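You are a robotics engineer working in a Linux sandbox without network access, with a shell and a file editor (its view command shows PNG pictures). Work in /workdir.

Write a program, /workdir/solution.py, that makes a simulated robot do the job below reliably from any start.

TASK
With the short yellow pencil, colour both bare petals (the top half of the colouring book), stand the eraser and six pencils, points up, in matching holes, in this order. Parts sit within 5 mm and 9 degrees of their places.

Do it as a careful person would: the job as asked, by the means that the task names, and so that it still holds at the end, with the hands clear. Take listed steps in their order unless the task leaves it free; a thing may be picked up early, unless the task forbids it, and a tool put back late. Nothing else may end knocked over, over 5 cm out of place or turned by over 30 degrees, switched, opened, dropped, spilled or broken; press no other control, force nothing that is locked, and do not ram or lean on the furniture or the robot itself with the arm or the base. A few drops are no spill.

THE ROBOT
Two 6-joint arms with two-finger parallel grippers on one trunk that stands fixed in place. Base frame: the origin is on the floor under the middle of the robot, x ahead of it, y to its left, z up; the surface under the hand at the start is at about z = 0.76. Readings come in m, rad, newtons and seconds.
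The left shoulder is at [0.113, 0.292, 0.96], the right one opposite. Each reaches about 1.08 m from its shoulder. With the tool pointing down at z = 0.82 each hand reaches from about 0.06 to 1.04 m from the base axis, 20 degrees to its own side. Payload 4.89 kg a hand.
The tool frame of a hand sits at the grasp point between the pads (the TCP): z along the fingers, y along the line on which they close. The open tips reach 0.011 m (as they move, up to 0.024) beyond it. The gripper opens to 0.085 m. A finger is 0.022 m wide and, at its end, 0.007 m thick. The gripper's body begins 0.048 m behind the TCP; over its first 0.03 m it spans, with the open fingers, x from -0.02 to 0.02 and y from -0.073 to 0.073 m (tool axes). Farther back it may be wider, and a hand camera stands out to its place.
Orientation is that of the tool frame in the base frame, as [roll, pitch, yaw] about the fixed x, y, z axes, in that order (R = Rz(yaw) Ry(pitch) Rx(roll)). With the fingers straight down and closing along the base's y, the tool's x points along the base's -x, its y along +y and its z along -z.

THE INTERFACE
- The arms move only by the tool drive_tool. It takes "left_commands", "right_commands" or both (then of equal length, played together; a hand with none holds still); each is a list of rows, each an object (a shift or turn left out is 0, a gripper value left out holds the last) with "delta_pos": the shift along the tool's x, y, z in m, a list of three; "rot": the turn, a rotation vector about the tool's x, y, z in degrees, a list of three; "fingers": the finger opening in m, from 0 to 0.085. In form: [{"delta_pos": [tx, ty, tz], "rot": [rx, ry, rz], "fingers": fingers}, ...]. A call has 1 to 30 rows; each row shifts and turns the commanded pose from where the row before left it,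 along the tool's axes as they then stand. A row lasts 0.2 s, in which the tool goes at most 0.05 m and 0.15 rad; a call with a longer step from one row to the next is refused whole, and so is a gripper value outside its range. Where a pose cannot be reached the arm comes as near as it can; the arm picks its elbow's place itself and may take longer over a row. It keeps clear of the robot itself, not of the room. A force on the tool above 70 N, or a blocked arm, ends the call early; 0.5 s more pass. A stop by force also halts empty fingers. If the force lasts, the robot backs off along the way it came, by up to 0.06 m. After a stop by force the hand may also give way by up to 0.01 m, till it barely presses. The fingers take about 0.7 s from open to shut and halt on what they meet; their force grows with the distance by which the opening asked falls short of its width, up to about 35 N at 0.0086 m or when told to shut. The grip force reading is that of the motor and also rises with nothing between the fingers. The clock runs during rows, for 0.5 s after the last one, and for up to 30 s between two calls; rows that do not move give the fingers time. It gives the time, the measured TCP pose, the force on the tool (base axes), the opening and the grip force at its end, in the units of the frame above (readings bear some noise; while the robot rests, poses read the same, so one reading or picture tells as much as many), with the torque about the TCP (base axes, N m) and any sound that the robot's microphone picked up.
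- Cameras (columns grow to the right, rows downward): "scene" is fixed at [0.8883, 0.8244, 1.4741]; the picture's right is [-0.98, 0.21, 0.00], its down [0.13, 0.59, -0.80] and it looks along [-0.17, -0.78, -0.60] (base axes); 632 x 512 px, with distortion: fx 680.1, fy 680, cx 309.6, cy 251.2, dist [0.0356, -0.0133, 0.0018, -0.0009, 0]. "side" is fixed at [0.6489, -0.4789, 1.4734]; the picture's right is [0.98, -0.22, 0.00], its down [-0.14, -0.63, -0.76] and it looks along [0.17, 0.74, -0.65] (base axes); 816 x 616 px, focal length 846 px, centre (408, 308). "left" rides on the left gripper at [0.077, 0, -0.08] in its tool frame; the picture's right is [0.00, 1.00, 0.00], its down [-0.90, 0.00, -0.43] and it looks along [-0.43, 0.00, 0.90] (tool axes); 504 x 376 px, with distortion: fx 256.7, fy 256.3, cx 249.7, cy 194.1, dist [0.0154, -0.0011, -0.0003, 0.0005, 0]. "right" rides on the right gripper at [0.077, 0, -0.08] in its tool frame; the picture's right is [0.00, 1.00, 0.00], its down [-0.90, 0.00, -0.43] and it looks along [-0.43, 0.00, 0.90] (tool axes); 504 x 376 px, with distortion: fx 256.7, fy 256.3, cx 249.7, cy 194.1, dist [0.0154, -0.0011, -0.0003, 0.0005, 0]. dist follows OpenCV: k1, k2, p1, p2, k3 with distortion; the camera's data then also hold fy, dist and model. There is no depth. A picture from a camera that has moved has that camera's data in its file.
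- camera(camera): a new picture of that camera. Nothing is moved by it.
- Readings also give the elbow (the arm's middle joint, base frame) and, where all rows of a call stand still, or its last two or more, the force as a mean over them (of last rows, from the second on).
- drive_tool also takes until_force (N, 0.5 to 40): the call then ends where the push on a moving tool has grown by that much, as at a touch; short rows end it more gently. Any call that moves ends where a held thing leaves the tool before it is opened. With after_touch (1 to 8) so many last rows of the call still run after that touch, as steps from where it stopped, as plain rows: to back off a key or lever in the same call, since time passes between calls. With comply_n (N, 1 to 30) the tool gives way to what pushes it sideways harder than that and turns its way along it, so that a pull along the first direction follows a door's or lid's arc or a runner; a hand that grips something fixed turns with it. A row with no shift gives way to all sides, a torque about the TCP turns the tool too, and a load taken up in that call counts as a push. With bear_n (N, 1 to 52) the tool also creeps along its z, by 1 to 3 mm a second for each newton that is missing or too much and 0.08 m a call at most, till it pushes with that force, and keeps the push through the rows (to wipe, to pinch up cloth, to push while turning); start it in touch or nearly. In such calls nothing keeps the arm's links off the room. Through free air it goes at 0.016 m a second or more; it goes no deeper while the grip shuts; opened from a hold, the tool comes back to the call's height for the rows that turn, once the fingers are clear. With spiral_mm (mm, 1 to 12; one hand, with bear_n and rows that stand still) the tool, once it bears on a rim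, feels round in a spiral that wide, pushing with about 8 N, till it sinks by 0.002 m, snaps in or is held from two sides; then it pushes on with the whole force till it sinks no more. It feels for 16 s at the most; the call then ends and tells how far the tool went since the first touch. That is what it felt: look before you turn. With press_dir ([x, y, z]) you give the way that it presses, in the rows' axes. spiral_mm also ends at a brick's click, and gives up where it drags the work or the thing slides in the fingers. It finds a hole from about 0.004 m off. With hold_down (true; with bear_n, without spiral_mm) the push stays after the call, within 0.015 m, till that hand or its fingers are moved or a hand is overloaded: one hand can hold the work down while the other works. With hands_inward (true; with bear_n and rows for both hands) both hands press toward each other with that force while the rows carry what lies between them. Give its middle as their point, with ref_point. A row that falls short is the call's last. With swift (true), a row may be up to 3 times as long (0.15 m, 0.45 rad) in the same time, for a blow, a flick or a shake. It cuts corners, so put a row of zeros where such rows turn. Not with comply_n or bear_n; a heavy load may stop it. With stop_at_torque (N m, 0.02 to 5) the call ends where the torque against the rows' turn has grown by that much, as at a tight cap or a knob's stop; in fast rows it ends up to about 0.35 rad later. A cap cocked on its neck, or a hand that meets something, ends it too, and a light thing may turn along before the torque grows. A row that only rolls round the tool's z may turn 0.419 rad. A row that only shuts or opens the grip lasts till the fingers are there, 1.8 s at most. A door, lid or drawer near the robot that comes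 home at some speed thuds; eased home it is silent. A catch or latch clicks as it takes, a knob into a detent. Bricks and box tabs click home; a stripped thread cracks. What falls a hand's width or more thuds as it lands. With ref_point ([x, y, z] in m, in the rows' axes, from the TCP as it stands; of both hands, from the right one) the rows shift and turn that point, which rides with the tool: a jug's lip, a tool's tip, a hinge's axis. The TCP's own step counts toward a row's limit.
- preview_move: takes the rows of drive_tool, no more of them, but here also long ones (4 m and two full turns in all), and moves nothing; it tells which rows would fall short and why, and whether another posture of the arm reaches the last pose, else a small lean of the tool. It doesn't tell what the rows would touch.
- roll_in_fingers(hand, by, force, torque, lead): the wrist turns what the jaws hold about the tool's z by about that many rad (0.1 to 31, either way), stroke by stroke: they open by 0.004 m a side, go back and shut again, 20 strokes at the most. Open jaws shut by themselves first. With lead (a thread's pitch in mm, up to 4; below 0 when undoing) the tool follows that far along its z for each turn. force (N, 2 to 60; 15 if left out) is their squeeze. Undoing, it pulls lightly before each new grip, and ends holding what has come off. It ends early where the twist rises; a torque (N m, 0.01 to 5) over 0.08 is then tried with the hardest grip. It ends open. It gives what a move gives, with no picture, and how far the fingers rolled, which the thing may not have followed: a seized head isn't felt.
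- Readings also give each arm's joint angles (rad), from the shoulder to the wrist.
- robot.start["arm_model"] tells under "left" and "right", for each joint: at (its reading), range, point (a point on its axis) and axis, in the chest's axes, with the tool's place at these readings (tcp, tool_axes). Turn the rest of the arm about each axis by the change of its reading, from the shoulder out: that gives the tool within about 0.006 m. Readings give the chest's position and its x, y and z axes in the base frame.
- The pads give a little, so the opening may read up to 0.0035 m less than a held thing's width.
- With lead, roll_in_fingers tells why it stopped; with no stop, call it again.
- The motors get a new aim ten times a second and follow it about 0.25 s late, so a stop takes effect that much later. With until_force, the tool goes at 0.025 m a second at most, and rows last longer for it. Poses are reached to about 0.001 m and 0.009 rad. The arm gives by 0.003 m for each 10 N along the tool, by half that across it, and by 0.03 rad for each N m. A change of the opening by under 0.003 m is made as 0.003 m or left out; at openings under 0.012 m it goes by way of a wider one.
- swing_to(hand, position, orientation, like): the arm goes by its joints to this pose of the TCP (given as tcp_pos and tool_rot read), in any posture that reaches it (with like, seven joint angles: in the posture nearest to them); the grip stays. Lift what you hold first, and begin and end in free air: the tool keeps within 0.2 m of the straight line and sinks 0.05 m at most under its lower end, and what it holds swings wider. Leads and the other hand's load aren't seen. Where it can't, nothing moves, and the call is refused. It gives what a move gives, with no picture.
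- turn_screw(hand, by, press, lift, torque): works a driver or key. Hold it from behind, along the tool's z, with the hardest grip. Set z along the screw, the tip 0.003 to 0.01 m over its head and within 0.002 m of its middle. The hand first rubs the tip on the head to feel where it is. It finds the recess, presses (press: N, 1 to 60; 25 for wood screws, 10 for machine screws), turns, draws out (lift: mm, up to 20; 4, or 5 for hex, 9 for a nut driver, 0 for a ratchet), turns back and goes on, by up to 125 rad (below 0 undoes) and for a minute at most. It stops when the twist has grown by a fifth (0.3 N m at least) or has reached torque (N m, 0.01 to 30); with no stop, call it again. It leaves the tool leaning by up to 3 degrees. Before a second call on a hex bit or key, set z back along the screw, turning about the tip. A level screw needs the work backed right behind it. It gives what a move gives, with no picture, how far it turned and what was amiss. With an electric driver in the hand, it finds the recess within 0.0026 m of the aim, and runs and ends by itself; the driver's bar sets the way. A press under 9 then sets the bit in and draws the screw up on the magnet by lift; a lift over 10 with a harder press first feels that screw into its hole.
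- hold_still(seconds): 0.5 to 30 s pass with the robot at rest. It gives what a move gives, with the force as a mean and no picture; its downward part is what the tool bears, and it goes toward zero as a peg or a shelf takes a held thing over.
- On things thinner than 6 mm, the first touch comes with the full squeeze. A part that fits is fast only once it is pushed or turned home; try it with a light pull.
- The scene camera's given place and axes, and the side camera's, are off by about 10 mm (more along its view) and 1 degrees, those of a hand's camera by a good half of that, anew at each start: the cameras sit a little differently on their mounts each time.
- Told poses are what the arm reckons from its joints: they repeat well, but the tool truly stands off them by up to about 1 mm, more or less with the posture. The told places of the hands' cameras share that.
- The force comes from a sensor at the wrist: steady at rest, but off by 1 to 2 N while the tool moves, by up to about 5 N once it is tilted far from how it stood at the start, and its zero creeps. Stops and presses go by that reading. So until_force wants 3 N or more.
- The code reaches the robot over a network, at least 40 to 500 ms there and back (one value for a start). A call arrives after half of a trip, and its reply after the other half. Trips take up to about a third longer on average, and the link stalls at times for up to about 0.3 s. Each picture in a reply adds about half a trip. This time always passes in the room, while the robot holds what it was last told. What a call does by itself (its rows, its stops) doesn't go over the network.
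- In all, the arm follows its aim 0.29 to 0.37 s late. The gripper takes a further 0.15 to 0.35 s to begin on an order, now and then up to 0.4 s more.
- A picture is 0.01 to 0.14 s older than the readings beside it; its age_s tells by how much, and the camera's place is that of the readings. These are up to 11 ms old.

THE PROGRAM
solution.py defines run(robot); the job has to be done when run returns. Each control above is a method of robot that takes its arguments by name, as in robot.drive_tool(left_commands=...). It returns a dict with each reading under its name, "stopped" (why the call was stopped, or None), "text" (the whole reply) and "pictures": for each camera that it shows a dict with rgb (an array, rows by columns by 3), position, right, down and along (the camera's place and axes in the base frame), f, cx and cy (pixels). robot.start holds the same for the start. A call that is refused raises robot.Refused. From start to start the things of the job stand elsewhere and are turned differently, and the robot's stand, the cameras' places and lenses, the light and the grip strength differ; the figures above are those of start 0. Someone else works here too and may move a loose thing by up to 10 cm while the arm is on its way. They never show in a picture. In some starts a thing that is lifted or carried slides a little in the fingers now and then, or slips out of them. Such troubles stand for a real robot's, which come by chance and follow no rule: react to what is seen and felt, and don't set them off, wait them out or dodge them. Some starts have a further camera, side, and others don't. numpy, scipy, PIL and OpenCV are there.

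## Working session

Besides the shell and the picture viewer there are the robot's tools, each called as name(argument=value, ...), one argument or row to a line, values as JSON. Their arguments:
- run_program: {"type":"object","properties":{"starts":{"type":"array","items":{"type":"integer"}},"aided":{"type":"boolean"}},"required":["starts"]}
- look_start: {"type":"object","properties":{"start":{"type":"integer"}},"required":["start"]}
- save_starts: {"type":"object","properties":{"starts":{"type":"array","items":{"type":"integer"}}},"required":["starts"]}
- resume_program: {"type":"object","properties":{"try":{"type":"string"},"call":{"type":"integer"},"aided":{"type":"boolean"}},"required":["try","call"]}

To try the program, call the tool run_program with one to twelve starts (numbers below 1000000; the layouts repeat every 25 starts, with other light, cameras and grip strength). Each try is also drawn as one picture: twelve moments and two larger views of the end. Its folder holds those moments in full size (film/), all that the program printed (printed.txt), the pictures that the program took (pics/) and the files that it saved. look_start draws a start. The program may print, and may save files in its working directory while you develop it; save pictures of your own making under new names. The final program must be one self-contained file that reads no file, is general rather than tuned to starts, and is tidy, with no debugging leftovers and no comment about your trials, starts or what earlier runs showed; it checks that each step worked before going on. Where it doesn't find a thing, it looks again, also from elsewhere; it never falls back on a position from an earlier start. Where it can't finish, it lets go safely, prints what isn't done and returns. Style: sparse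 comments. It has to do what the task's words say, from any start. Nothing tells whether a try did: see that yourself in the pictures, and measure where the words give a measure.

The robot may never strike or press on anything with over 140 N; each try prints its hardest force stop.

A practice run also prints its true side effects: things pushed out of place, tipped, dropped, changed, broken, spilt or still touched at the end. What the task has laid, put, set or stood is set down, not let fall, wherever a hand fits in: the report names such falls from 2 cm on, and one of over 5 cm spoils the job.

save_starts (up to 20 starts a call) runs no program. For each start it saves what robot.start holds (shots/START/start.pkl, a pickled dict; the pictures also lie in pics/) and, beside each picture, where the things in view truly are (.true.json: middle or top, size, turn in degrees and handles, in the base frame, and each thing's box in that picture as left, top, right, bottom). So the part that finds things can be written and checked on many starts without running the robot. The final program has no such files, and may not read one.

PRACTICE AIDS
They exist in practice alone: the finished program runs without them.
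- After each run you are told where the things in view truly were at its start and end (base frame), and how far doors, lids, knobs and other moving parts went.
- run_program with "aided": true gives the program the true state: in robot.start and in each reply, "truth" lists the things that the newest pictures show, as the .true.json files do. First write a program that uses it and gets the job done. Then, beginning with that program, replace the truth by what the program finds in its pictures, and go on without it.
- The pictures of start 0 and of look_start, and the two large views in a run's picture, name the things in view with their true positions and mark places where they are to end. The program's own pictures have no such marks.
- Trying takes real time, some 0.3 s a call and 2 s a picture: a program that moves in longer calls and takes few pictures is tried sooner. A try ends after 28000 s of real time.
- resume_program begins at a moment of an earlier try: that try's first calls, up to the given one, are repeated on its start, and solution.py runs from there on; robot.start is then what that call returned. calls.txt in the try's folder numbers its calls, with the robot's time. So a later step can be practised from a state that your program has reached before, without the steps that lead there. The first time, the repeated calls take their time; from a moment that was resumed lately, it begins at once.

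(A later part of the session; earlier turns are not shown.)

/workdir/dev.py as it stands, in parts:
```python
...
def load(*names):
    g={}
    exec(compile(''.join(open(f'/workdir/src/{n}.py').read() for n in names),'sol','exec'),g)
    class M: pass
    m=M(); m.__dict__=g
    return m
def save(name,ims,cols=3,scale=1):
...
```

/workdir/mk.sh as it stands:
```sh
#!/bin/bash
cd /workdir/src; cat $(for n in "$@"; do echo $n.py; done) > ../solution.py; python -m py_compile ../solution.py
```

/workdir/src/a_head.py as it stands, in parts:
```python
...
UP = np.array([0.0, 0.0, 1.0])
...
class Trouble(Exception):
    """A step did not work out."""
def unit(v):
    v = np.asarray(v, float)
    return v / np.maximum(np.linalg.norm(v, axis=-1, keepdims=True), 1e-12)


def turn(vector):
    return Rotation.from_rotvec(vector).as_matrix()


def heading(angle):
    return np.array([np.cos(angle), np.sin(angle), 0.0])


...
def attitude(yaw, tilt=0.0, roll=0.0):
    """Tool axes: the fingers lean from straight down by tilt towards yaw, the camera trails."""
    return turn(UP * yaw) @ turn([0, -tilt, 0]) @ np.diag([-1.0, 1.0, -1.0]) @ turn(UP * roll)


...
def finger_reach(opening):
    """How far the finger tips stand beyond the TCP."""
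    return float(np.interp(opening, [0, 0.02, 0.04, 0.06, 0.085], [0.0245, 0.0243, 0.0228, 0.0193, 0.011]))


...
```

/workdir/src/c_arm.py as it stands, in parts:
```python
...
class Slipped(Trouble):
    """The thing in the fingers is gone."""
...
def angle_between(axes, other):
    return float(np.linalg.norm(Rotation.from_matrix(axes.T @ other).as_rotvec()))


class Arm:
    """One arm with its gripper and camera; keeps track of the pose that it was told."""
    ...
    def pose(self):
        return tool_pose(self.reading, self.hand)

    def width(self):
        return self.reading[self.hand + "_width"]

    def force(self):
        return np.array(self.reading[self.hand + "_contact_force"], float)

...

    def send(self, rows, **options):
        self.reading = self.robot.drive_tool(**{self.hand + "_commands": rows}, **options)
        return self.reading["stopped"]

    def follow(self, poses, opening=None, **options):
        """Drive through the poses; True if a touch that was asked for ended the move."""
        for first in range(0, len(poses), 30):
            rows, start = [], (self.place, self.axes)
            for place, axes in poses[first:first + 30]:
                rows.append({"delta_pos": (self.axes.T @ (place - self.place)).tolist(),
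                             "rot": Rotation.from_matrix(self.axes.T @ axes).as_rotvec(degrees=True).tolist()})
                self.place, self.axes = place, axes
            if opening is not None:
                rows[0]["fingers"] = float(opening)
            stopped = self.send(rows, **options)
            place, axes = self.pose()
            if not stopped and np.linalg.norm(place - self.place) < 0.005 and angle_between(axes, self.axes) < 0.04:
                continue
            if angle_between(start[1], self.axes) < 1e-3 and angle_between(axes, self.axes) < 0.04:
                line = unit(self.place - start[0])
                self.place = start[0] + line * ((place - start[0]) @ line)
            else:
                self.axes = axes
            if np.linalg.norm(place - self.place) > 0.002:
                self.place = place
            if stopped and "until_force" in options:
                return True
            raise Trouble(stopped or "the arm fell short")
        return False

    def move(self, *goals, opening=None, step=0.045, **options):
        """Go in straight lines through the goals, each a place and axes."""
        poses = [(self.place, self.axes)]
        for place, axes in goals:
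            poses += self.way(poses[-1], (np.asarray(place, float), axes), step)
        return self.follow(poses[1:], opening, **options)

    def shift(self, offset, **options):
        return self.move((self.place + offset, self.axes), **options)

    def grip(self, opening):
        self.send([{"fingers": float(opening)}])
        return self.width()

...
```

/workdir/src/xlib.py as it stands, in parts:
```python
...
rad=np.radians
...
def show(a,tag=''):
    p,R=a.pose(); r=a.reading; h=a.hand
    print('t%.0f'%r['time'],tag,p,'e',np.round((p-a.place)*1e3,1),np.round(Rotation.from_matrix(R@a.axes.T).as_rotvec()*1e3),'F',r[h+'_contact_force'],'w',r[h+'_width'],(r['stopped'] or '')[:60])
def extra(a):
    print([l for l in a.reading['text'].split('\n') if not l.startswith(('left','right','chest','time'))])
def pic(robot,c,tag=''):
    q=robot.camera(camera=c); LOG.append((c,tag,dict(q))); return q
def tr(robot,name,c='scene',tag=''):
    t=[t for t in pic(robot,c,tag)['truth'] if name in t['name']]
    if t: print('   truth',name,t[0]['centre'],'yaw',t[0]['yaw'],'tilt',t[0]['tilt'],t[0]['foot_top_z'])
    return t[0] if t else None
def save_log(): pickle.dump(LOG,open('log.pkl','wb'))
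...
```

```bash
cd /workdir; cut -c1-200 runs/011_start0/printed.txt | head -32; python -c "
from dev import *
C=pickle.load(open('runs/011_start0/charts.pkl','rb'))
L=pickle.load(open('runs/011_start0/log.pkl','rb'))
save('a',[c[40:160,110:240][::-1,::-1] for c in C],5,3)
save('b',[q['pictures'][c]['rgb'] for c,t,q in L if c=='right'][::2],3,1.3)
"
```

```text
   truth yellow pencil [0.868, 0.254, 0.763] yaw 178.0 tilt 0 [0.76, 0.767]
   truth yellow pencil [0.599, -0.021, 0.763] yaw -180.0 tilt 0 [0.76, 0.767]
tip [ 0.04   -0.      0.0216]
t37  [0.8519 0.0536 0.7935] e [-0.5  0.3 -1.2] [-2. -1.  3.] F [0.4, 1.0, 0.0] w 0.0602 
t39 touch [0.8522 0.0536 0.7865] e [-0.2  0.3  0. ] [-2. -1.  3.] F [0.3, 0.9, 1.0] w 0.0602 stopped in row 5 (left hand): the force on the tool changed 
t42 hold [0.853  0.0536 0.7862] e [ 0.6  0.3 -0.3] [-1. -1.  2.] F [-2.9, 1.9, 16.1] w 0.0579 
[]
before [([0.896, -0.032, 0.764], None), ([0.895, -0.014, 0.761], -90.0), ([0.987, 0.048, 0.792], -90.0)] left F [-0.4, 0.9, 14.8]
t50 touch [ 0.9479 -0.046   0.8078] e [-0.4 -0.2  0. ] [-0. -2. -0.] F [-1.1, -0.8, 2.0] w 0.008 stopped in row 6 (right hand): the force on the tool changed
z 0.7649828475153339 15 f0 [-0.4 -1.4  1.7]
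    [0.1 0.3 2.9] 0.008 0.8075 None
t54  [ 0.9473 -0.0456  0.8075] e [-0.  -0.2 -0.3] [ 1. -2. -1.] F [-0.3, -1.1, 4.6] w 0.008 
t55  [ 0.9473 -0.0457  0.8144] e [-0.  -0.3 -1.1] [-0. -2. -0.] F [-0.5, -0.9, 0.7] w 0.008 
after [([0.896, -0.032, 0.764], None), ([0.895, -0.014, 0.761], -90.0), ([0.987, 0.048, 0.792], -90.0)] left F [-0.4, 0.8, 14.8]
t64 touch [ 0.9485 -0.0557  0.8078] e [-0.  -0.9  0. ] [4. 0. 4.] F [-0.7, -1.1, 2.4] w 0.008 stopped in row 5 (right hand): the force on the tool changed
z 0.7649828475153339 16 f0 [-0.5 -0.5  1.2]
    [-0.5 -0.5  2.8] 0.008 0.8077
    [-0.7  0.1  2.5] 0.008 0.8075
t70  [ 0.9483 -0.055   0.8152] e [ 1.  -0.2 -0.1] [4. 0. 4.] F [-1.0, -0.8, 1.3] w 0.008 
after [([0.896, -0.032, 0.764], None), ([0.895, -0.014, 0.761], -90.0), ([0.987, 0.048, 0.792], -90.0)] left F [-0.3, 0.9, 14.9]
t78 touch [ 0.9489 -0.0465  0.8077] e [ 0.6 -0.7  0. ] [0. 0. 4.] F [-0.5, -0.6, 1.6] w 0.008 stopped in row 6 (right hand): the force on the tool changed
z 0.7648828475153339 39 f0 [-1.2 -1.4  1.8]
    [-0.8 -0.7  3.3] 0.008 0.8076 None
    [ 0.1 -0.3  1.8] 0.008 0.8075 None
    [1.7 1.  2.5] 0.008 0.8078 None
t89  [ 0.9465 -0.0445  0.8078] e [0.6 0.3 0.1] [3. 0. 5.] F [0.5, -0.4, 4.3] w 0.008 
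t90  [ 0.9468 -0.0452  0.8148] e [ 0.9 -0.4 -1. ] [-0.  0.  3.] F [-0.9, -1.0, 1.3] w 0.008 
after [([0.896, -0.031, 0.764], None), ([0.895, -0.014, 0.761], -90.0), ([0.987, 0.048, 0.792], -90.0)] left F [-0.2, 0.4, 14.5]
t98 touch [ 0.949  -0.0559  0.8075] e [ 0.5 -1.1  0. ] [ 4. -3.  3.] F [-0.2, -1.0, 2.1] w 0.008 stopped in row 5 (right hand): the force on the tool changed
z 0.7646828475153339 34 f0 [ 0.1 -1.3  1.8]
    [-0.3 -0.7  1.8] 0.008 0.8074
    [-0.9 -1.1  2.2] 0.008 0.8076
```

View /workdir/v/a.png

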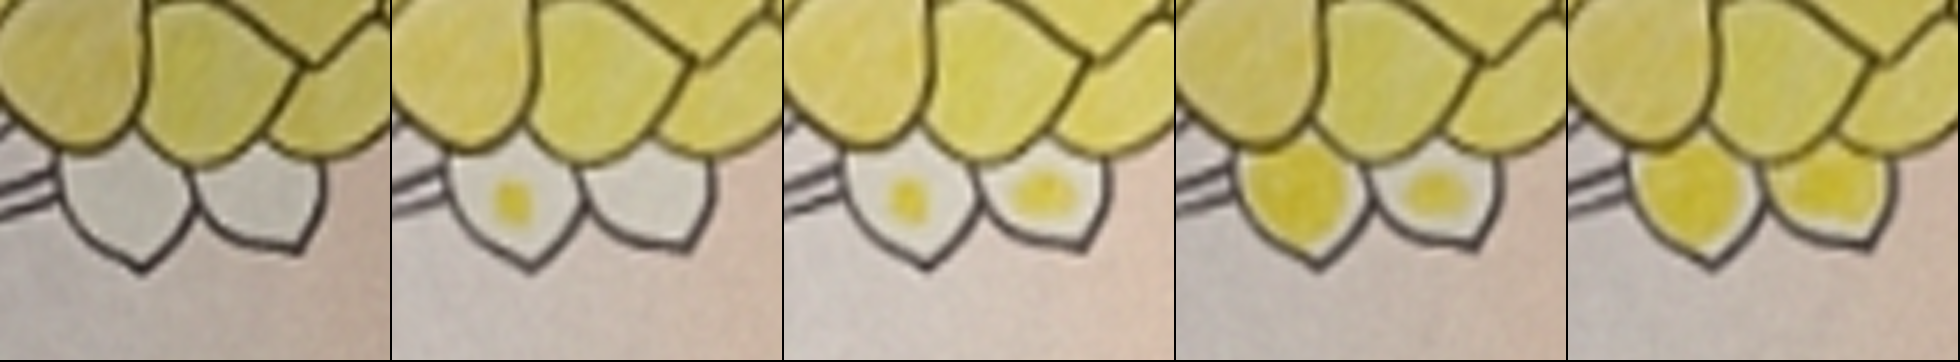

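View /workdir/v/b.png

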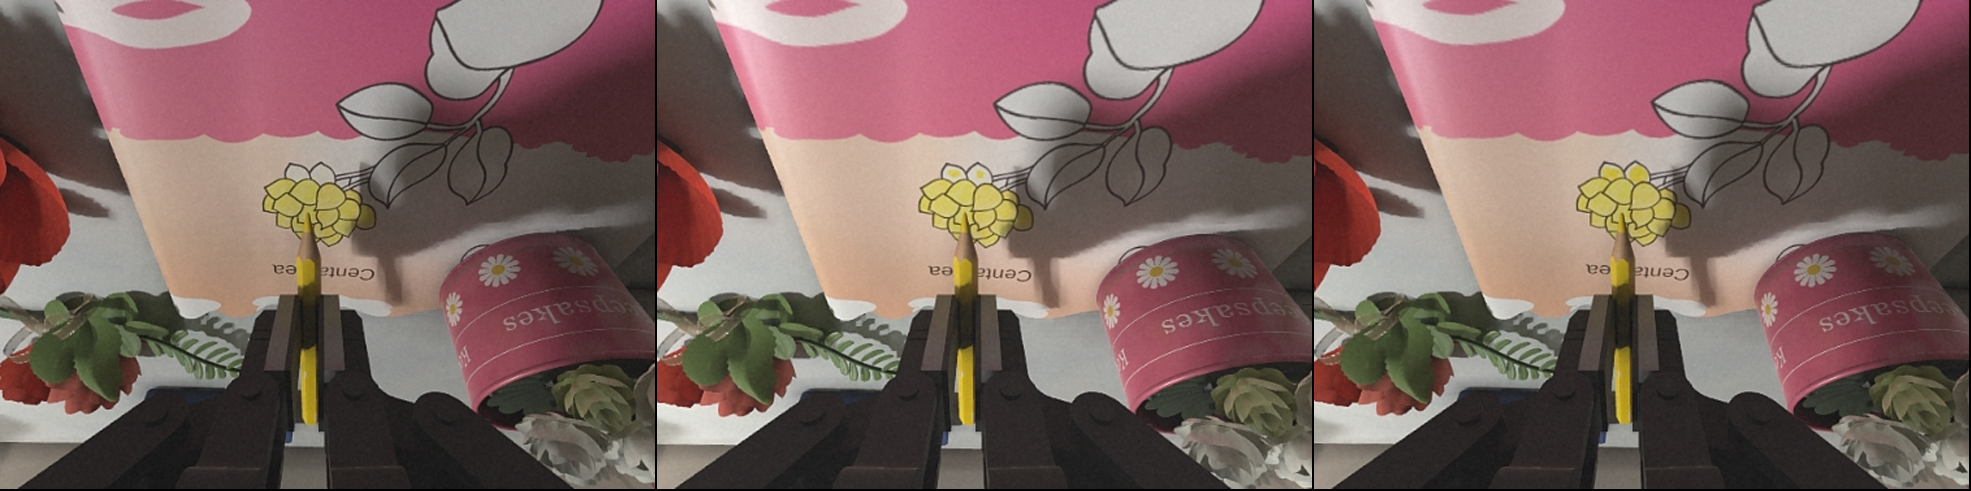

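```bash
cd /workdir; cat > src/e9.py <<'EOF'
def run(robot):
    L,R=Arm(robot,'left'),Arm(robot,'right')
    try: body(robot,L,R)
    finally: save_log()
def body(robot,L,R):
    R.move(([0.45,-0.5,1.0],attitude(0)))
    S=np.array([0.62,0.40,0.76])
    def stage(name,w,yaw):
        t=tr(robot,name); c=np.array(t['centre']); y=rad(t['yaw']); c[2]=0.76+finger_reach(0.008 if w<0.03 else 0.023)+0.0006
        flip=np.pi*(abs(y)>np.pi/2); A=attitude(y+flip)
        L.move((c+UP*0.06,A),opening=w); L.move((c,A),step=0.02); L.grip(0); L.shift(UP*0.04)
        A=attitude(yaw+flip); p=np.r_[S[:2],c[2]]
        L.move((p+UP*0.04,A)); L.move((p,A),step=0.02); L.grip(w); L.shift(UP*0.05)
    def slant(name,w,off):
        t=tr(robot,name,'left'); c=np.array(t['centre']); y=rad(t['yaw'])
        A=attitude(y,rad(-45)); g=c+heading(y)*off; g[2]=0.7605
        p=g-A@np.array([-0.011,0,0.0245])
        L.move((p+UP*0.04,A),opening=w); pic(robot,'left','hover'); L.move((p,A),step=0.02); L.grip(0)
        butt=A.T@(c*[1,1,0]+UP*(0.76+t['size'][2]/2-0.0002)-heading(y)*t['size'][0]/2-p); butt[1]=0
        L.shift(UP*0.05); tr(robot,name,'left','slant'); print('butt',butt)
        return butt
    def probe(p,A,depth=0.006):
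        L.move((p+UP*0.003,A)); L.send([{}]); q=L.pose()[0]+L.pose()[1]@butt
        hit=L.move((p-UP*depth,A),step=0.001,until_force=3); e=L.pose()[0]+L.pose()[1]@butt
        print('  at',np.round(e*1e3,1),'hit',hit,'F',L.force(),L.width()); return hit
    def spiral(A,mm=4,n=8):
        L.send([{}]*2,bear_n=n,spiral_mm=mm,press_dir=(A.T@-UP).tolist()); show(L,'spiral'); extra(L); L.place=L.pose()[0]; print('  at',np.round((L.pose()[0]+L.pose()[1]@butt)*1e3,1))
    name='white eraser'
    stage(name,0.04,rad(45)); butt=slant(name,0.04,0.031-0.013)
    A=attitude(rad(45),rad(45)); p=S-A@butt
    L.move((p+UP*0.05,A)); tr(robot,name,'left'); L.move((p+UP*0.004,A)); L.move((p-UP*0.01,A),step=0.001,until_force=3); show(L); tr(robot,name,'left')
    L.grip(0.04); L.shift(-heading(rad(45))*0.04+UP*0.03); tr(robot,name,'left','stands')
    A=attitude(rad(-45),rad(40)); L.move((L.place+UP*0.04,A)); t=tr(robot,name,'left')
    c=np.array(t['centre']); c[2]=0.76
    p=c+UP*0.056-A@np.array([0,0,0.014]); butt=A.T@(c-p)
    L.move((p-A[:,2]*0.04,A),opening=0.03); pic(robot,'left','hover'); L.move((p,A)); L.grip(0); L.shift(UP*0.06); tr(robot,name,'left','held')
    A=attitude(0,rad(40)); L.move(([0.8,0.2,0.9],A)); tr(robot,name,'left')
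    H=np.array([1.012,0.1225,0.798]); p=H-A@butt
    L.move((p+UP*0.02,A)); tr(robot,name,'left','over')
    for off in ([0,0],[0.001,0],[-0.001,0],[0.002,0],[-0.002,0],[0,0.0015],[0,-0.0015],[0.002,0.0025]):
        hit=probe(p+np.r_[off,0],A)
        if off!=[0.002,0.0025]: L.shift(UP*0.009,step=0.005)
    tr(robot,name,'left','rim')
    if hit: spiral(A); tr(robot,name,'left')
    L.shift(-UP*0.035,step=0.002,until_force=3); print('  at',np.round((L.pose()[0]+L.pose()[1]@butt)*1e3,1)); tr(robot,name,'left','in'); pic(robot,'side')
    L.grip(0.022); L.shift(-A[:,2]*0.05); tr(robot,name,'left','left')
    L.move(([0.8,0.25,0.95],attitude(0)))
    for name,hy in (('short blue',0.1855),('short red',0.2255)):
        stage(name,0.02,0); butt=slant(name,0.02,0.044-0.024)
        A=attitude(rad(-25),rad(45)); L.move(([0.75,0.3,0.92],A))
        H=np.array([1.012,hy,0.799]); p=H-A@butt
        L.move((p+UP*0.03,A)); tr(robot,name,'left','over')
        offs=([0,0],[0.001,0],[-0.001,0],[0.002,0],[-0.002,0],[0,0.001],[0,-0.001],[0,0.002],[0,-0.002],[-0.002,0.002]) if 'blue' in name else ([0.002,0.002],)
        for off in offs:
            hit=probe(p+np.r_[off,0],A)
            if off!=offs[-1]: L.shift(UP*0.009,step=0.005)
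        tr(robot,name,'left','rim')
        if hit: spiral(A); tr(robot,name,'left')
        L.shift(-UP*0.04,step=0.002,until_force=3); print('  at',np.round((L.pose()[0]+L.pose()[1]@butt)*1e3,1)); tr(robot,name,'left','in'); pic(robot,'side')
        L.grip(0.016); L.shift(-heading(rad(-25))*0.03+UP*0.01); tr(robot,name,'left','left')
        L.move(([0.8,0.25,0.95],attitude(0))); tr(robot,name,'left')
EOF
./mk.sh a_head b_view c_arm xlib e9
```

```text
(no output)
```

run_program(
  starts=[0],
  aided=true,
)

```text
start 0: the program crashed; ended at 237 s after 152 calls; force stops 1, the hardest at 70 N; side effects: none; picture: runs/012_start0/film.png
truly, at the start (base frame, m): short yellow pencil middle [0.868, 0.254, 0.763], turned 178.0 degrees; top half of the colouring book middle [0.896, -0.031, 0.764], turned to -0.0 degrees (shut 0.0, open 178.0); white eraser middle [0.926, 0.187, 0.766], turned -119.0 degrees; short red pencil middle [0.775, 0.155, 0.763], turned -15.0 degrees; short green pencil middle [0.906, 0.133, 0.763], turned -179.0 degrees; short blue pencil middle [0.835, 0.212, 0.763], turned -6.0 degrees; short grey pencil middle [0.665, 0.207, 0.763], turned -112.0 degrees; worn orange pencil middle [0.733, 0.116, 0.763], turned 4.0 degrees; rubber stamp middle [0.81, 0.59, 0.798], turned -82.0 degrees; pencil tin lid middle [0.823, 0.39, 0.778], turned to -0.0 degrees (shut 0.0, open 112.0); blue pencil tin middle [0.825, 0.39, 0.768], turned -90.0 degrees; pearl hair pin middle [0.793, -0.252, 0.763], turned -20.0 degrees; sharpener switch middle [0.842, -0.372, 0.87], slid to 0.0 (shut 0.0, open 0.016); electric pencil sharpener middle [0.815, -0.38, 0.812], turned -90.0 degrees; shavings drawer middle [0.797, -0.38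, 0.784], slid to 0.0 (shut 0.0, open 0.042); pearl hair pin middle [0.882, -0.161, 0.763], turned -90.0 degrees
truly, at the end (base frame, m): short yellow pencil middle [0.868, 0.254, 0.763], turned 178.0 degrees; top half of the colouring book middle [0.896, -0.031, 0.764], turned to -0.0 degrees (shut 0.0, open 178.0); white eraser middle [1.012, 0.124, 0.801], turned -106.0 degrees; short red pencil middle [0.775, 0.153, 0.763], turned -15.0 degrees; short green pencil middle [0.906, 0.133, 0.763], turned -179.0 degrees; short blue pencil middle [1.048, 0.174, 0.763], turned -102.0 degrees; short grey pencil middle [0.665, 0.207, 0.763], turned -112.0 degrees; worn orange pencil middle [0.733, 0.116, 0.763], turned 4.0 degrees; colouring book middle [0.894, -0.014, 0.761], turned -90.0 degrees; white rose arrangement middle [0.977, 0.049, 0.807], turned -90.0 degrees; pink daisy tin middle [0.987, 0.049, 0.792], turned -90.0 degrees; pencil stand middle [1.012, 0.183, 0.779], turned -90.0 degrees; pencil tin lid middle [0.823, 0.39, 0.778], turned to -0.0 degrees (shut 0.0, open 112.0); blue pencil tin middle [0.825, 0.39, 0.768], turned -90.0 degrees; pencil shaving middle [0.976, 0.315, 0.767], turned 120.0 degrees; pencil shaving middle [0.995, 0.306, 0.767], turned -90.0 degrees
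truly, parts that move: top half of the colouring book turns from 0 (shut) to 178 (open) degrees: -0 at the start, -0 to -0 on the way, -0 at the end; pencil tin lid turns from 0 (shut) to 112 (open) degrees: -0 at the start, -0 to -0 on the way, -0 at the end; sharpener switch slides from 0 (shut) to 16 (open) mm: 0 at the start, 0 to 0 on the way, 0 at the end; shavings drawer slides from 0 (shut) to 42 (open) mm: 0 at the start, 0 to 0 on the way, 0 at the end
.2] hit True F [ 0.3  1.7 -0.4] 0.008
  at [1011.1  185.9  796.6] hit True F [ 0.5  1.6 -0.9] 0.008
  at [1014.2  186.2  797.6] hit True F [0.5 1.3 0.7] 0.008
  at [1009.8  186.3  796.2] hit True F [ 0.4  1.7 -1. ] 0.008
  at [1011.6  186.9  796.9] hit True F [ 0.6  1.7 -0.1] 0.008
  at [1011.3  185.6  796.2] hit True F [ 0.4  1.5 -0.5] 0.008
  at [1012.   188.4  797.8] hit True F [0.8 1.5 0.9] 0.008
  at [1012.   184.7  797. ] hit True F [ 0.1  2.3 -0.4] 0.008
  at [1009.3  187.9  797.8] hit True F [0.7 1.6 0.5] 0.008
   truth short blue [1.01, 0.188, 0.843] yaw -172.0 tilt 91 [0.799, 0.887]
t218 spiral [0.9914 0.201  0.8641] e [ 1.6  4.1 -7.3] [2. 3. 4.] F [0.4, 1.3, -0.4] w 0.0 stopped in row 2 (left hand): the held thing left the tool; 
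['the left tool went since the first touch: [0.002, 0.0037, -0.0072]', 'stopped in row 2 (left hand): the held thing left the tool; the commanded pose is now the measured one']
  at [1011.5  191.8  790.5]
   truth short blue [1.048, 0.174, 0.763] yaw -102.0 tilt 120 [0.758, 0.769]
  at [1011.2  191.7  751.1]
   truth short blue [1.048, 0.174, 0.763] yaw -102.0 tilt 120 [0.758, 0.769]
   truth short blue [1.048, 0.174, 0.763] yaw -102.0 tilt 120 [0.758, 0.769]
   truth short blue [1.048, 0.174, 0.763] yaw -102.0 tilt 120 [0.758, 0.769]
   truth short red [0.775, 0.155, 0.763] yaw -15.0 tilt 0 [0.76, 0.767]
Traceback (most recent call last):
  File "solution.py", line 388, in run
    try: body(robot,L,R)
         ~~~~^^^^^^^^^^^
  File "solution.py", line 434, in body
    stage(name,0.02,0); butt=slant(name,0.02,0.044-0.024)
    ~~~~~^^^^^^^^^^^^^
  File "solution.py", line 396, in stage
    L.move((c+UP*0.06,A),opening=w); L.move((c,A),step=0.02); L.grip(0); L.shift(UP*0.04)
                                                                         ~~~~~~~^^^^^^^^^
  File "solution.py", line 357, in shift
    return self.move((self.place + offset, self.axes), **options)
           ~~~~~~~~~^^^^^^^^^^^^^^^^^^^^^^^^^^^^^^^^^^^^^^^^^^^^^
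  File "solution.py", line 354, in move
    return self.follow(poses[1:], opening, **options)
           ~~~~~~~~~~~^^^^^^^^^^^^^^^^^^^^^^^^^^^^^^^
  File "solution.py", line 346, in follow
    raise Trouble(stopped or "the arm fell short")
<run_path>.Trouble: the arm fell short
```

```bash
cd /workdir; cut -c1-330 runs/012_start0/printed.txt | head -50
```

```text
   truth white eraser [0.926, 0.187, 0.766] yaw -119.0 tilt 0 [0.76, 0.772]
   truth white eraser [0.619, 0.399, 0.766] yaw 45.0 tilt 0 [0.76, 0.772]
   truth white eraser [0.618, 0.399, 0.816] yaw 45.0 tilt 0 [0.81, 0.822]
butt [0.0274 0.     0.0554]
   truth white eraser [0.619, 0.4, 0.841] yaw 10.0 tilt 90 [0.81, 0.872]
t39  [0.6058 0.3863 0.8194] e [-0.2  0.3  0. ] [ 1.  3. -3.] F [0.8, 0.5, 0.1] w 0.0198 stopped in row 6 (left hand): the force on the tool changed 
   truth white eraser [0.619, 0.4, 0.791] yaw 16.0 tilt 90 [0.76, 0.822]
   truth white eraser [0.619, 0.4, 0.791] yaw 128.0 tilt 90 [0.76, 0.822]
   truth white eraser [0.619, 0.4, 0.791] yaw 128.0 tilt 90 [0.76, 0.822]
   truth white eraser [0.619, 0.4, 0.851] yaw 40.0 tilt 90 [0.82, 0.882]
   truth white eraser [0.809, 0.2, 0.864] yaw 178.0 tilt 90 [0.833, 0.895]
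   truth white eraser [1.011, 0.122, 0.847] yaw -179.0 tilt 90 [0.816, 0.879]
  at [1011.5  122.6  791.1] hit False F [ 0.4  1.7 -0.7] 0.0102
  at [1013.3  122.9  797.2] hit True F [ 0.4  1.8 -0.2] 0.0102
  at [1011.7  123.1  791.5] hit False F [ 0.1  1.1 -0.6] 0.0102
  at [1014.5  122.8  798.4] hit True F [ 0.5  1.1 -0.2] 0.0102
  at [1011.   123.1  791.9] hit False F [ 0.2  1.3 -0.8] 0.0102
  at [1013.6  124.6  798.3] hit True F [0.4 1.  0.3] 0.0102
  at [1013.9  121.1  798.2] hit True F [0.9 1.  0.2] 0.0102
  at [1015.9  125.   798.3] hit True F [0.7 0.9 0. ] 0.0102
   truth white eraser [1.016, 0.125, 0.829] yaw -166.0 tilt 90 [0.798, 0.86]
t116 spiral [1.0024 0.1238 0.8369] e [ -2.6  -1.2 -28.1] [-1.  0.  7.] F [0.9, 1.2, 0.3] w 0.0102 stopped in row 2 (left hand): it sank and bears again, or is
['the left tool went since the first touch: [-0.0042, -0.001, -0.0279]', 'stopped in row 2 (left hand): it sank and bears again, or is held from two sides; the commanded pose is now the measured one']
  at [1011.4  123.8  770.2]
   truth white eraser [1.012, 0.124, 0.801] yaw 169.0 tilt 90 [0.77, 0.832]
  at [1011.3  123.9  770.2]
   truth white eraser [1.012, 0.124, 0.801] yaw 175.0 tilt 90 [0.77, 0.832]
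   truth white eraser [1.012, 0.124, 0.801] yaw -91.0 tilt 90 [0.77, 0.832]
   truth short blue [0.835, 0.212, 0.763] yaw -6.0 tilt 0 [0.76, 0.767]
   truth short blue [0.619, 0.397, 0.763] yaw 0.0 tilt 0 [0.76, 0.767]
   truth short blue [0.619, 0.395, 0.814] yaw -2.0 tilt 0 [0.81, 0.817]
butt [0.0362 0.     0.0678]
   truth short blue [1.012, 0.186, 0.874] yaw -106.0 tilt 90 [0.83, 0.918]
  at [1011.9  186.4  793.3] hit False F [ 0.3  1.7 -0.3] 0.008
  at [1012.6  186.3  796.2] hit True F [ 0.3  1.7 -0.4] 0.008
  at [1011.1  185.9  796.6] hit True F [ 0.5  1.6 -0.9] 0.008
  at [1014.2  186.2  797.6] hit True F [0.5 1.3 0.7] 0.008
  at [1009.8  186.3  796.2] hit True F [ 0.4  1.7 -1. ] 0.008
  at [1011.6  186.9  796.9] hit True F [ 0.6  1.7 -0.1] 0.008
  at [1011.3  185.6  796.2] hit True F [ 0.4  1.5 -0.5] 0.008
  at [1012.   188.4  797.8] hit True F [0.8 1.5 0.9] 0.008
  at [1012.   184.7  797. ] hit True F [ 0.1  2.3 -0.4] 0.008
  at [1009.3  187.9  797.8] hit True F [0.7 1.6 0.5] 0.008
   truth short blue [1.01, 0.188, 0.843] yaw -172.0 tilt 91 [0.799, 0.887]
t218 spiral [0.9914 0.201  0.8641] e [ 1.6  4.1 -7.3] [2. 3. 4.] F [0.4, 1.3, -0.4] w 0.0 stopped in row 2 (left hand): the held thing left the tool; 
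['the left tool went since the first touch: [0.002, 0.0037, -0.0072]', 'stopped in row 2 (left hand): the held thing left the tool; the commanded pose is now the measured one']
  at [1011.5  191.8  790.5]
   truth short blue [1.048, 0.174, 0.763] yaw -102.0 tilt 120 [0.758, 0.769]
  at [1011.2  191.7  751.1]
   truth short blue [1.048, 0.174, 0.763] yaw -102.0 tilt 120 [0.758, 0.769]
```

```bash
cd /workdir; tail -8 runs/012_start0/calls.txt; python -c "
from dev import *
L=pickle.load(open('runs/012_start0/log.pkl','rb'))
print([(i,c,t) for i,(c,t,q) in enumerate(L)])
g=lambda i:L[i][2]['pictures'][L[i][0]]['rgb']
idx=[i for i,(c,t,q) in enumerate(L) if t in ('stands','hover','held','over','in','slant','rim')]
save('a',[g(i) for i in idx[:12]],4,0.95)
"
```

```text
145 227.2 s camera
146 230.0 s drive_tool
147 230.2 s camera
148 230.6 s camera
149 232.3 s drive_tool
150 233.8 s drive_tool
151 235.4 s drive_tool
152 236.5 s drive_tool
[(0, 'scene', ''), (1, 'left', ''), (2, 'left', 'hover'), (3, 'left', 'slant'), (4, 'left', ''), (5, 'left', ''), (6, 'left', 'stands'), (7, 'left', ''), (8, 'left', 'hover'), (9, 'left', 'held'), (10, 'left', ''), (11, 'left', 'over'), (12, 'left', 'rim'), (13, 'left', ''), (14, 'left', 'in'), (15, 'side', ''), (16, 'left', 'left'), (17, 'scene', ''), (18, 'left', ''), (19, 'left', 'hover'), (20, 'left', 'slant'), (21, 'left', 'over'), (22, 'left', 'rim'), (23, 'left', ''), (24, 'left', 'in'), (25, 'side', ''), (26, 'left', 'left'), (27, 'left', ''), (28, 'scene', '')]
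```

View /workdir/v/a.png

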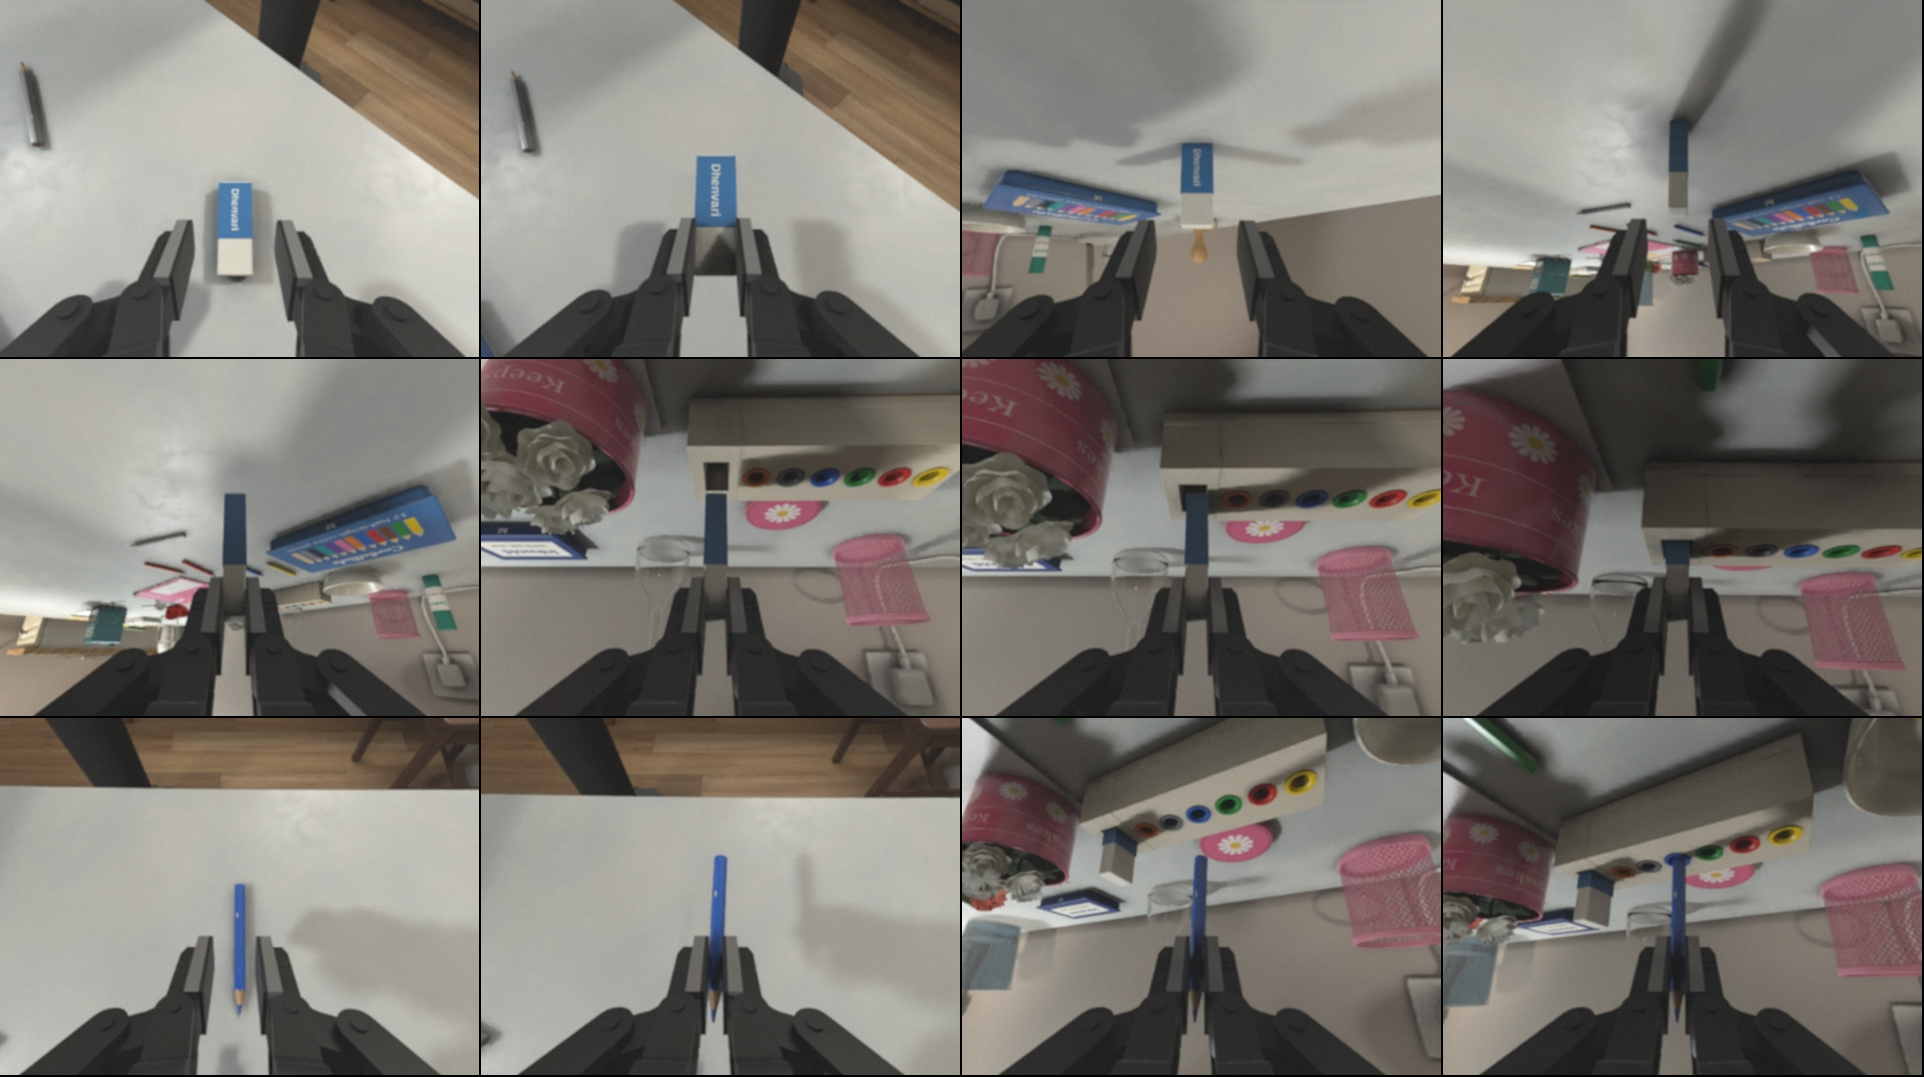

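```bash
cd /workdir; python - <<'EOF'
s=open('src/c_arm.py').read()
a=s.index("    def send(self"); b=s.index("    def move(self")
s=s[:a]+'''    def send(self, rows, **options):
        self.reading = self.robot.drive_tool(**{self.hand + "_commands": rows}, **options)
        stopped = self.reading["stopped"] or ""
        if "now the measured" in stopped:
            self.place, self.axes = self.pose()
        if "left the tool" in stopped:
            raise Slipped("it slipped from the fingers")
        return stopped

    def follow(self, poses, opening=None, **options):
        """Drive through the poses; True if a touch that was asked for ended the move."""
        for first in range(0, len(poses), 30):
            rows, start = [], (self.place, self.axes)
            for place, axes in poses[first:first + 30]:
                rows.append({"delta_pos": (self.axes.T @ (place - self.place)).tolist(),
                             "rot": Rotation.from_matrix(self.axes.T @ axes).as_rotvec(degrees=True).tolist()})
                self.place, self.axes = place, axes
            if opening is not None:
                rows[0]["fingers"] = float(opening)
            stopped = self.send(rows, **options)
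            place, axes = self.pose()
            if "on the row's line" in stopped and angle_between(start[1], self.axes) < 1e-3:
                line = unit(self.place - start[0])
                self.place = start[0] + line * ((place - start[0]) @ line)
                return True
            if stopped or np.linalg.norm(place - self.place) > 0.006 or angle_between(axes, self.axes) > 0.04:
                self.place, self.axes = place, axes
                raise Trouble(stopped or "the arm fell short")
            self.place = place + np.clip(self.place - place, -0.0008, 0.0008)
            drift = Rotation.from_matrix(self.axes @ axes.T).as_rotvec()
            self.axes = turn(np.clip(drift, -0.005, 0.005)) @ axes
        return False

'''+s[b:]
s=s.replace('''    def grip(self''','''    def lower(self, distance, force=3.5, step=0.001):
        """Go straight down till something is touched; False if nothing was."""
        return self.shift(-UP * distance, step=step, until_force=force)

    def grip(self''')
open('src/c_arm.py','w').write(s)
EOF
cat > src/e10.py <<'EOF'
def run(robot):
    L,R=Arm(robot,'left'),Arm(robot,'right')
    try: body(robot,L,R)
    finally: save_log()
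def body(robot,L,R):
    R.move(([0.45,-0.5,1.0],attitude(0)))
    S=np.array([0.60,0.40,0.76])
    def stage(name,w,yaw):
        t=tr(robot,name); c=np.array(t['centre']); y=rad(t['yaw']); c[2]=0.76+finger_reach(w)
        flip=np.pi*(abs(y)>np.pi/2); A=attitude(y+flip)
        L.move((c+UP*0.06,A),opening=w); L.move((c+UP*0.011,A),step=0.02); L.lower(0.016,step=0.0015); show(L,'down'); z=L.place[2]
        if w>0.03: L.shift(UP*0.0015); z+=0.0015
        L.grip(0); show(L,'shut'); L.shift(UP*0.04)
        A=attitude(yaw+flip); p=np.r_[S[:2],z]
        L.move((p+UP*0.04,A)); L.move((p+UP*0.004,A),step=0.02); L.lower(0.008); L.grip(w); L.shift(UP*0.05)
    def slant(name,w,off):
        t=tr(robot,name,'left'); c=np.array(t['centre']); y=rad(t['yaw'])
        A=attitude(y,rad(-45)); g=c+heading(y)*off; g[2]=0.76
        p=g-A@np.array([-0.011,0,finger_reach(w)])
        L.move((p+UP*0.04,A),opening=w); pic(robot,'left','hover'); L.move((p+UP*0.006,A),step=0.02); L.lower(0.012); show(L,'down'); print(L.place-p)
        if w>0.03: L.shift(UP*0.001)
        L.grip(0); show(L,'shut'); p=L.pose()[0]
        butt=A.T@(c*[1,1,0]+UP*(0.76+t['size'][2]/2-0.0002)-heading(y)*t['size'][0]/2-p); butt[1]=0
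        L.shift(UP*0.05); tr(robot,name,'left','slant'); print('butt',butt)
        return butt
    def at(): return np.round((L.pose()[0]+L.pose()[1]@butt)*1e3,1)
    def spiral(A,mm=4,n=8):
        L.send([{}]*2,bear_n=n,spiral_mm=mm,press_dir=(A.T@-UP).tolist()); show(L,'spiral'); extra(L); print('  at',at())
    def stand(name,yaw,w):
        A=attitude(yaw,rad(45)); p=S-A@butt
        L.move((p+UP*0.04,A)); L.move((p+UP*0.005,A)); L.lower(0.012,3); show(L,'stood'); print('  at',at()); tr(robot,name,'left')
        foot=L.pose()[0]+L.pose()[1]@butt
        L.grip(w); tr(robot,name,'left','stands'); return foot
    name='white eraser'
    stage(name,0.04,rad(45)); butt=slant(name,0.04,0.031-0.013); c=stand(name,rad(45),0.04)
    L.shift(-heading(rad(45))*0.04+UP*0.03)
    A=attitude(rad(-45),rad(40)); L.move((L.place+UP*0.04,A))
    p=c+UP*0.056-A@np.array([0,0,0.014]); 
    L.move((p-A[:,2]*0.04,A),opening=0.03); pic(robot,'left','hover'); L.move((p,A)); L.grip(0); butt=A.T@(c-L.pose()[0]); butt[1]=0; L.shift(UP*0.06); tr(robot,name,'left','held')
    A=attitude(0,rad(40)); L.move(([0.8,0.2,0.9],A))
    H=np.array([1.0117,0.1236,0.798]); p=H-A@butt
    L.move((p+UP*0.02,A)); tr(robot,name,'left','over'); L.move((p+UP*0.005,A))
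    L.lower(0.04,step=0.0015); print('  at',at())
    if at()[2]>790: spiral(A); L.lower(0.035); print('  at',at())
    tr(robot,name,'left','in'); L.grip(0.022); L.shift(-A[:,2]*0.05); tr(robot,name,'left','left')
    L.move(([0.8,0.25,0.95],attitude(0)))
    for k,(name,off) in enumerate((('worn orange',[0,0]),('short grey',[0.002,0.002]),('short blue',[-0.002,0.001]),('short green',[0,0]),('short red',[0.001,-0.002]))):
        stage(name,0.02,0); n=0.076 if k==0 else 0.088; butt=slant(name,0.02,n/2-0.026); w=L.width()
        c=stand(name,0,0.018); A=attitude(rad(-30)*(w>0.0074),rad(45))
        g=c+UP*(n-0.024); p=g-A@np.array([-0.011+0.008*0.707,0,0.0245-0.008*0.707])
        L.move((p,A),step=0.003); tr(robot,name,'left','ready'); L.grip(0); show(L,'regrip'); butt=A.T@(c-L.pose()[0]); butt[1]=0
        L.shift(UP*0.05); tr(robot,name,'left','held')
        A=attitude(rad(-35),rad(45)); L.move(([0.75,0.3,0.92],A))
        H=np.array([1.0117+off[0],0.1462+0.02*k+off[1],0.799]); p=H-A@butt
        L.move((p+UP*0.05,A)); L.move((p+UP*0.02,A)); tr(robot,name,'left','over'); L.move((p+UP*0.005,A))
        L.lower(0.04,step=0.0015); print('  at',at(),L.force())
        if at()[2]>790: spiral(A); L.lower(0.035); print('  at',at())
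        show(L); tr(robot,name,'left','in'); pic(robot,'side')
        L.grip(0.012); show(L,'open'); L.shift(-heading(rad(-35))*0.03+UP*0.005,step=0.015); tr(robot,name,'left','left')
        L.move(([0.8,0.25,0.95],attitude(0)))
    for n in ('eraser','orange','grey','blue p','green','red p','stand'): tr(robot,n,'side')
EOF
./mk.sh a_head b_view c_arm xlib e10
```

```text
(no output)
```

run_program(
  starts=[0],
  aided=true,
)

```text
start 0: the program ran to its end; ended at 435 s after 270 calls; force stops 0; side effects: none; picture: runs/013_start0/film.png
truly, at the start (base frame, m): short yellow pencil middle [0.868, 0.254, 0.763], turned 178.0 degrees; top half of the colouring book middle [0.896, -0.031, 0.764], turned to -0.0 degrees (shut 0.0, open 178.0); white eraser middle [0.926, 0.187, 0.766], turned -119.0 degrees; short red pencil middle [0.775, 0.155, 0.763], turned -15.0 degrees; short green pencil middle [0.906, 0.133, 0.763], turned -179.0 degrees; short blue pencil middle [0.835, 0.212, 0.763], turned -6.0 degrees; short grey pencil middle [0.665, 0.207, 0.763], turned -112.0 degrees; worn orange pencil middle [0.733, 0.116, 0.763], turned 4.0 degrees; rubber stamp middle [0.81, 0.59, 0.798], turned -82.0 degrees; pencil tin lid middle [0.823, 0.39, 0.778], turned to -0.0 degrees (shut 0.0, open 112.0); blue pencil tin middle [0.825, 0.39, 0.768], turned -90.0 degrees; pearl hair pin middle [0.793, -0.252, 0.763], turned -20.0 degrees; sharpener switch middle [0.842, -0.372, 0.87], slid to 0.0 (shut 0.0, open 0.016); electric pencil sharpener middle [0.815, -0.38, 0.812], turned -90.0 degrees; shavings drawer middle [0.797, -0.38, 0.784], slid to 0.0 (shut 0.0, open 0.042); pearl hair pin middle [0.882, -0.161, 0.763], turned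 -90.0 degrees
truly, at the end (base frame, m): short yellow pencil middle [0.868, 0.254, 0.763], turned 178.0 degrees; top half of the colouring book middle [0.896, -0.031, 0.764], turned to -0.0 degrees (shut 0.0, open 178.0); white eraser middle [1.01, 0.123, 0.801], turned -117.0 degrees; short red pencil middle [1.012, 0.226, 0.814], turned 116.0 degrees; short green pencil middle [1.011, 0.206, 0.814], turned 175.0 degrees; short blue pencil middle [1.011, 0.186, 0.814], turned 94.0 degrees; short grey pencil middle [1.011, 0.166, 0.814], turned 90.0 degrees; worn orange pencil middle [1.011, 0.145, 0.808], turned 150.0 degrees; pencil tin lid middle [0.823, 0.39, 0.778], turned to -0.0 degrees (shut 0.0, open 112.0); blue pencil tin middle [0.825, 0.39, 0.768], turned -90.0 degrees; pencil shaving middle [0.976, 0.315, 0.767], turned 120.0 degrees; white dish middle [0.99, 0.32, 0.774], turned -90.0 degrees; pencil shaving middle [0.995, 0.306, 0.767], turned -90.0 degrees; pencil shaving middle [0.985, 0.334, 0.767], turned 50.0 degrees; pencil stand middle [1.011, 0.182, 0.779], turned -90.0 degrees; pencil shaving middle [1.004, 0.324, 0.767], turned -20.0 degrees
truly, parts that move: top half of the colouring book turns from 0 (shut) to 178 (open) degrees: -0 at the start, -0 to -0 on the way, -0 at the end; pencil tin lid turns from 0 (shut) to 112 (open) degrees: -0 at the start, -0 to -0 on the way, -0 at the end; sharpener switch slides from 0 (shut) to 16 (open) mm: 0 at the start, 0 to 0 on the way, 0 at the end; shavings drawer slides from 0 (shut) to 42 (open) mm: 0 at the start, 0 to 0 on the way, 0 at the end
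he tool changed
t376 shut [0.7745 0.1555 0.7847] e [-0.5  0.5  0.2] [-1. -2.  3.] F [0.0, -0.1, 0.8] w 0.008 
   truth short red [0.601, 0.4, 0.763] yaw 0.0 tilt 0 [0.76, 0.767]
t392 down [0.6281 0.4    0.7852] e [-0.3  0.   0. ] [-1.  5. -2.] F [-0.4, -1.8, 0.5] w 0.0205 stopped in row 9 (left hand): the force on the tool changed 
[0.     0.     0.0002]
t394 shut [0.6282 0.4    0.7853] e [-0.2  0.   0.1] [-3.  5. -3.] F [-0.2, -1.8, 0.5] w 0.008 
   truth short red [0.601, 0.4, 0.813] yaw 0.0 tilt 0 [0.81, 0.817]
butt [0.0348 0.     0.0659]
t402 stood [0.5777 0.4    0.8314] e [-0.3  0.   0. ] [ 1.  5. -0.] F [0.4, 1.1, 0.0] w 0.008 stopped in row 8 (left hand): the force on the tool changed 
  at [599.3 400.1 760.1]
   truth short red [0.599, 0.399, 0.804] yaw 75.0 tilt 90 [0.76, 0.848]
   truth short red [0.599, 0.399, 0.804] yaw 60.0 tilt 90 [0.76, 0.848]
   truth short red [0.599, 0.399, 0.804] yaw 60.0 tilt 90 [0.76, 0.848]
t409 regrip [0.584  0.4091 0.8337] e [-0.5  0.5  0.1] [1. 0. 0.] F [0.2, 1.2, -0.2] w 0.0067 
   truth short red [0.599, 0.4, 0.854] yaw 58.0 tilt 90 [0.81, 0.898]
   truth short red [1.012, 0.224, 0.862] yaw 60.0 tilt 90 [0.818, 0.906]
  at [1011.8  224.5  798.1] [-0.1  1.7  0.1]
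t424 spiral [0.9975 0.2346 0.8437] e [0. 0. 0.] [0. 0. 0.] F [0.0, 1.3, 0.8] w 0.0067 stopped in row 2 (left hand): it sank and bears again, or is
['the left tool went since the first touch: [0.0002, 0.0002, -0.028]', 'stopped in row 2 (left hand): it sank and bears again, or is held from two sides; the commanded pose is now the measured one']
  at [1012.9  224.8  770.2]
  at [1012.8  224.9  770.2]
t426  [0.9974 0.2347 0.8437] e [-0.1  0.1  0. ] [-1. -1.  0.] F [0.5, 1.3, 0.5] w 0.0067 stopped in row 4 (left hand): the force on the tool changed 
   truth short red [1.012, 0.225, 0.814] yaw -75.0 tilt 90 [0.77, 0.858]
t428 open [0.9974 0.2346 0.8437] e [-0.1  0.   0. ] [ 1.  1. -1.] F [0.0, 1.1, -0.4] w 0.0122 
   truth short red [1.012, 0.226, 0.814] yaw 116.0 tilt 90 [0.77, 0.858]
   truth eraser [1.01, 0.123, 0.801] yaw -117.0 tilt 90 [0.77, 0.832]
   truth orange [1.011, 0.145, 0.808] yaw 150.0 tilt 90 [0.77, 0.846]
   truth grey [1.011, 0.166, 0.814] yaw 90.0 tilt 90 [0.77, 0.858]
   truth blue p [1.011, 0.186, 0.814] yaw 94.0 tilt 90 [0.77, 0.858]
   truth green [1.011, 0.206, 0.814] yaw 175.0 tilt 90 [0.77, 0.858]
   truth red p [1.012, 0.226, 0.814] yaw 116.0 tilt 90 [0.77, 0.858]
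   truth stand [1.011, 0.182, 0.779] yaw -90.0 tilt 0 [0.76, 0.799]
```

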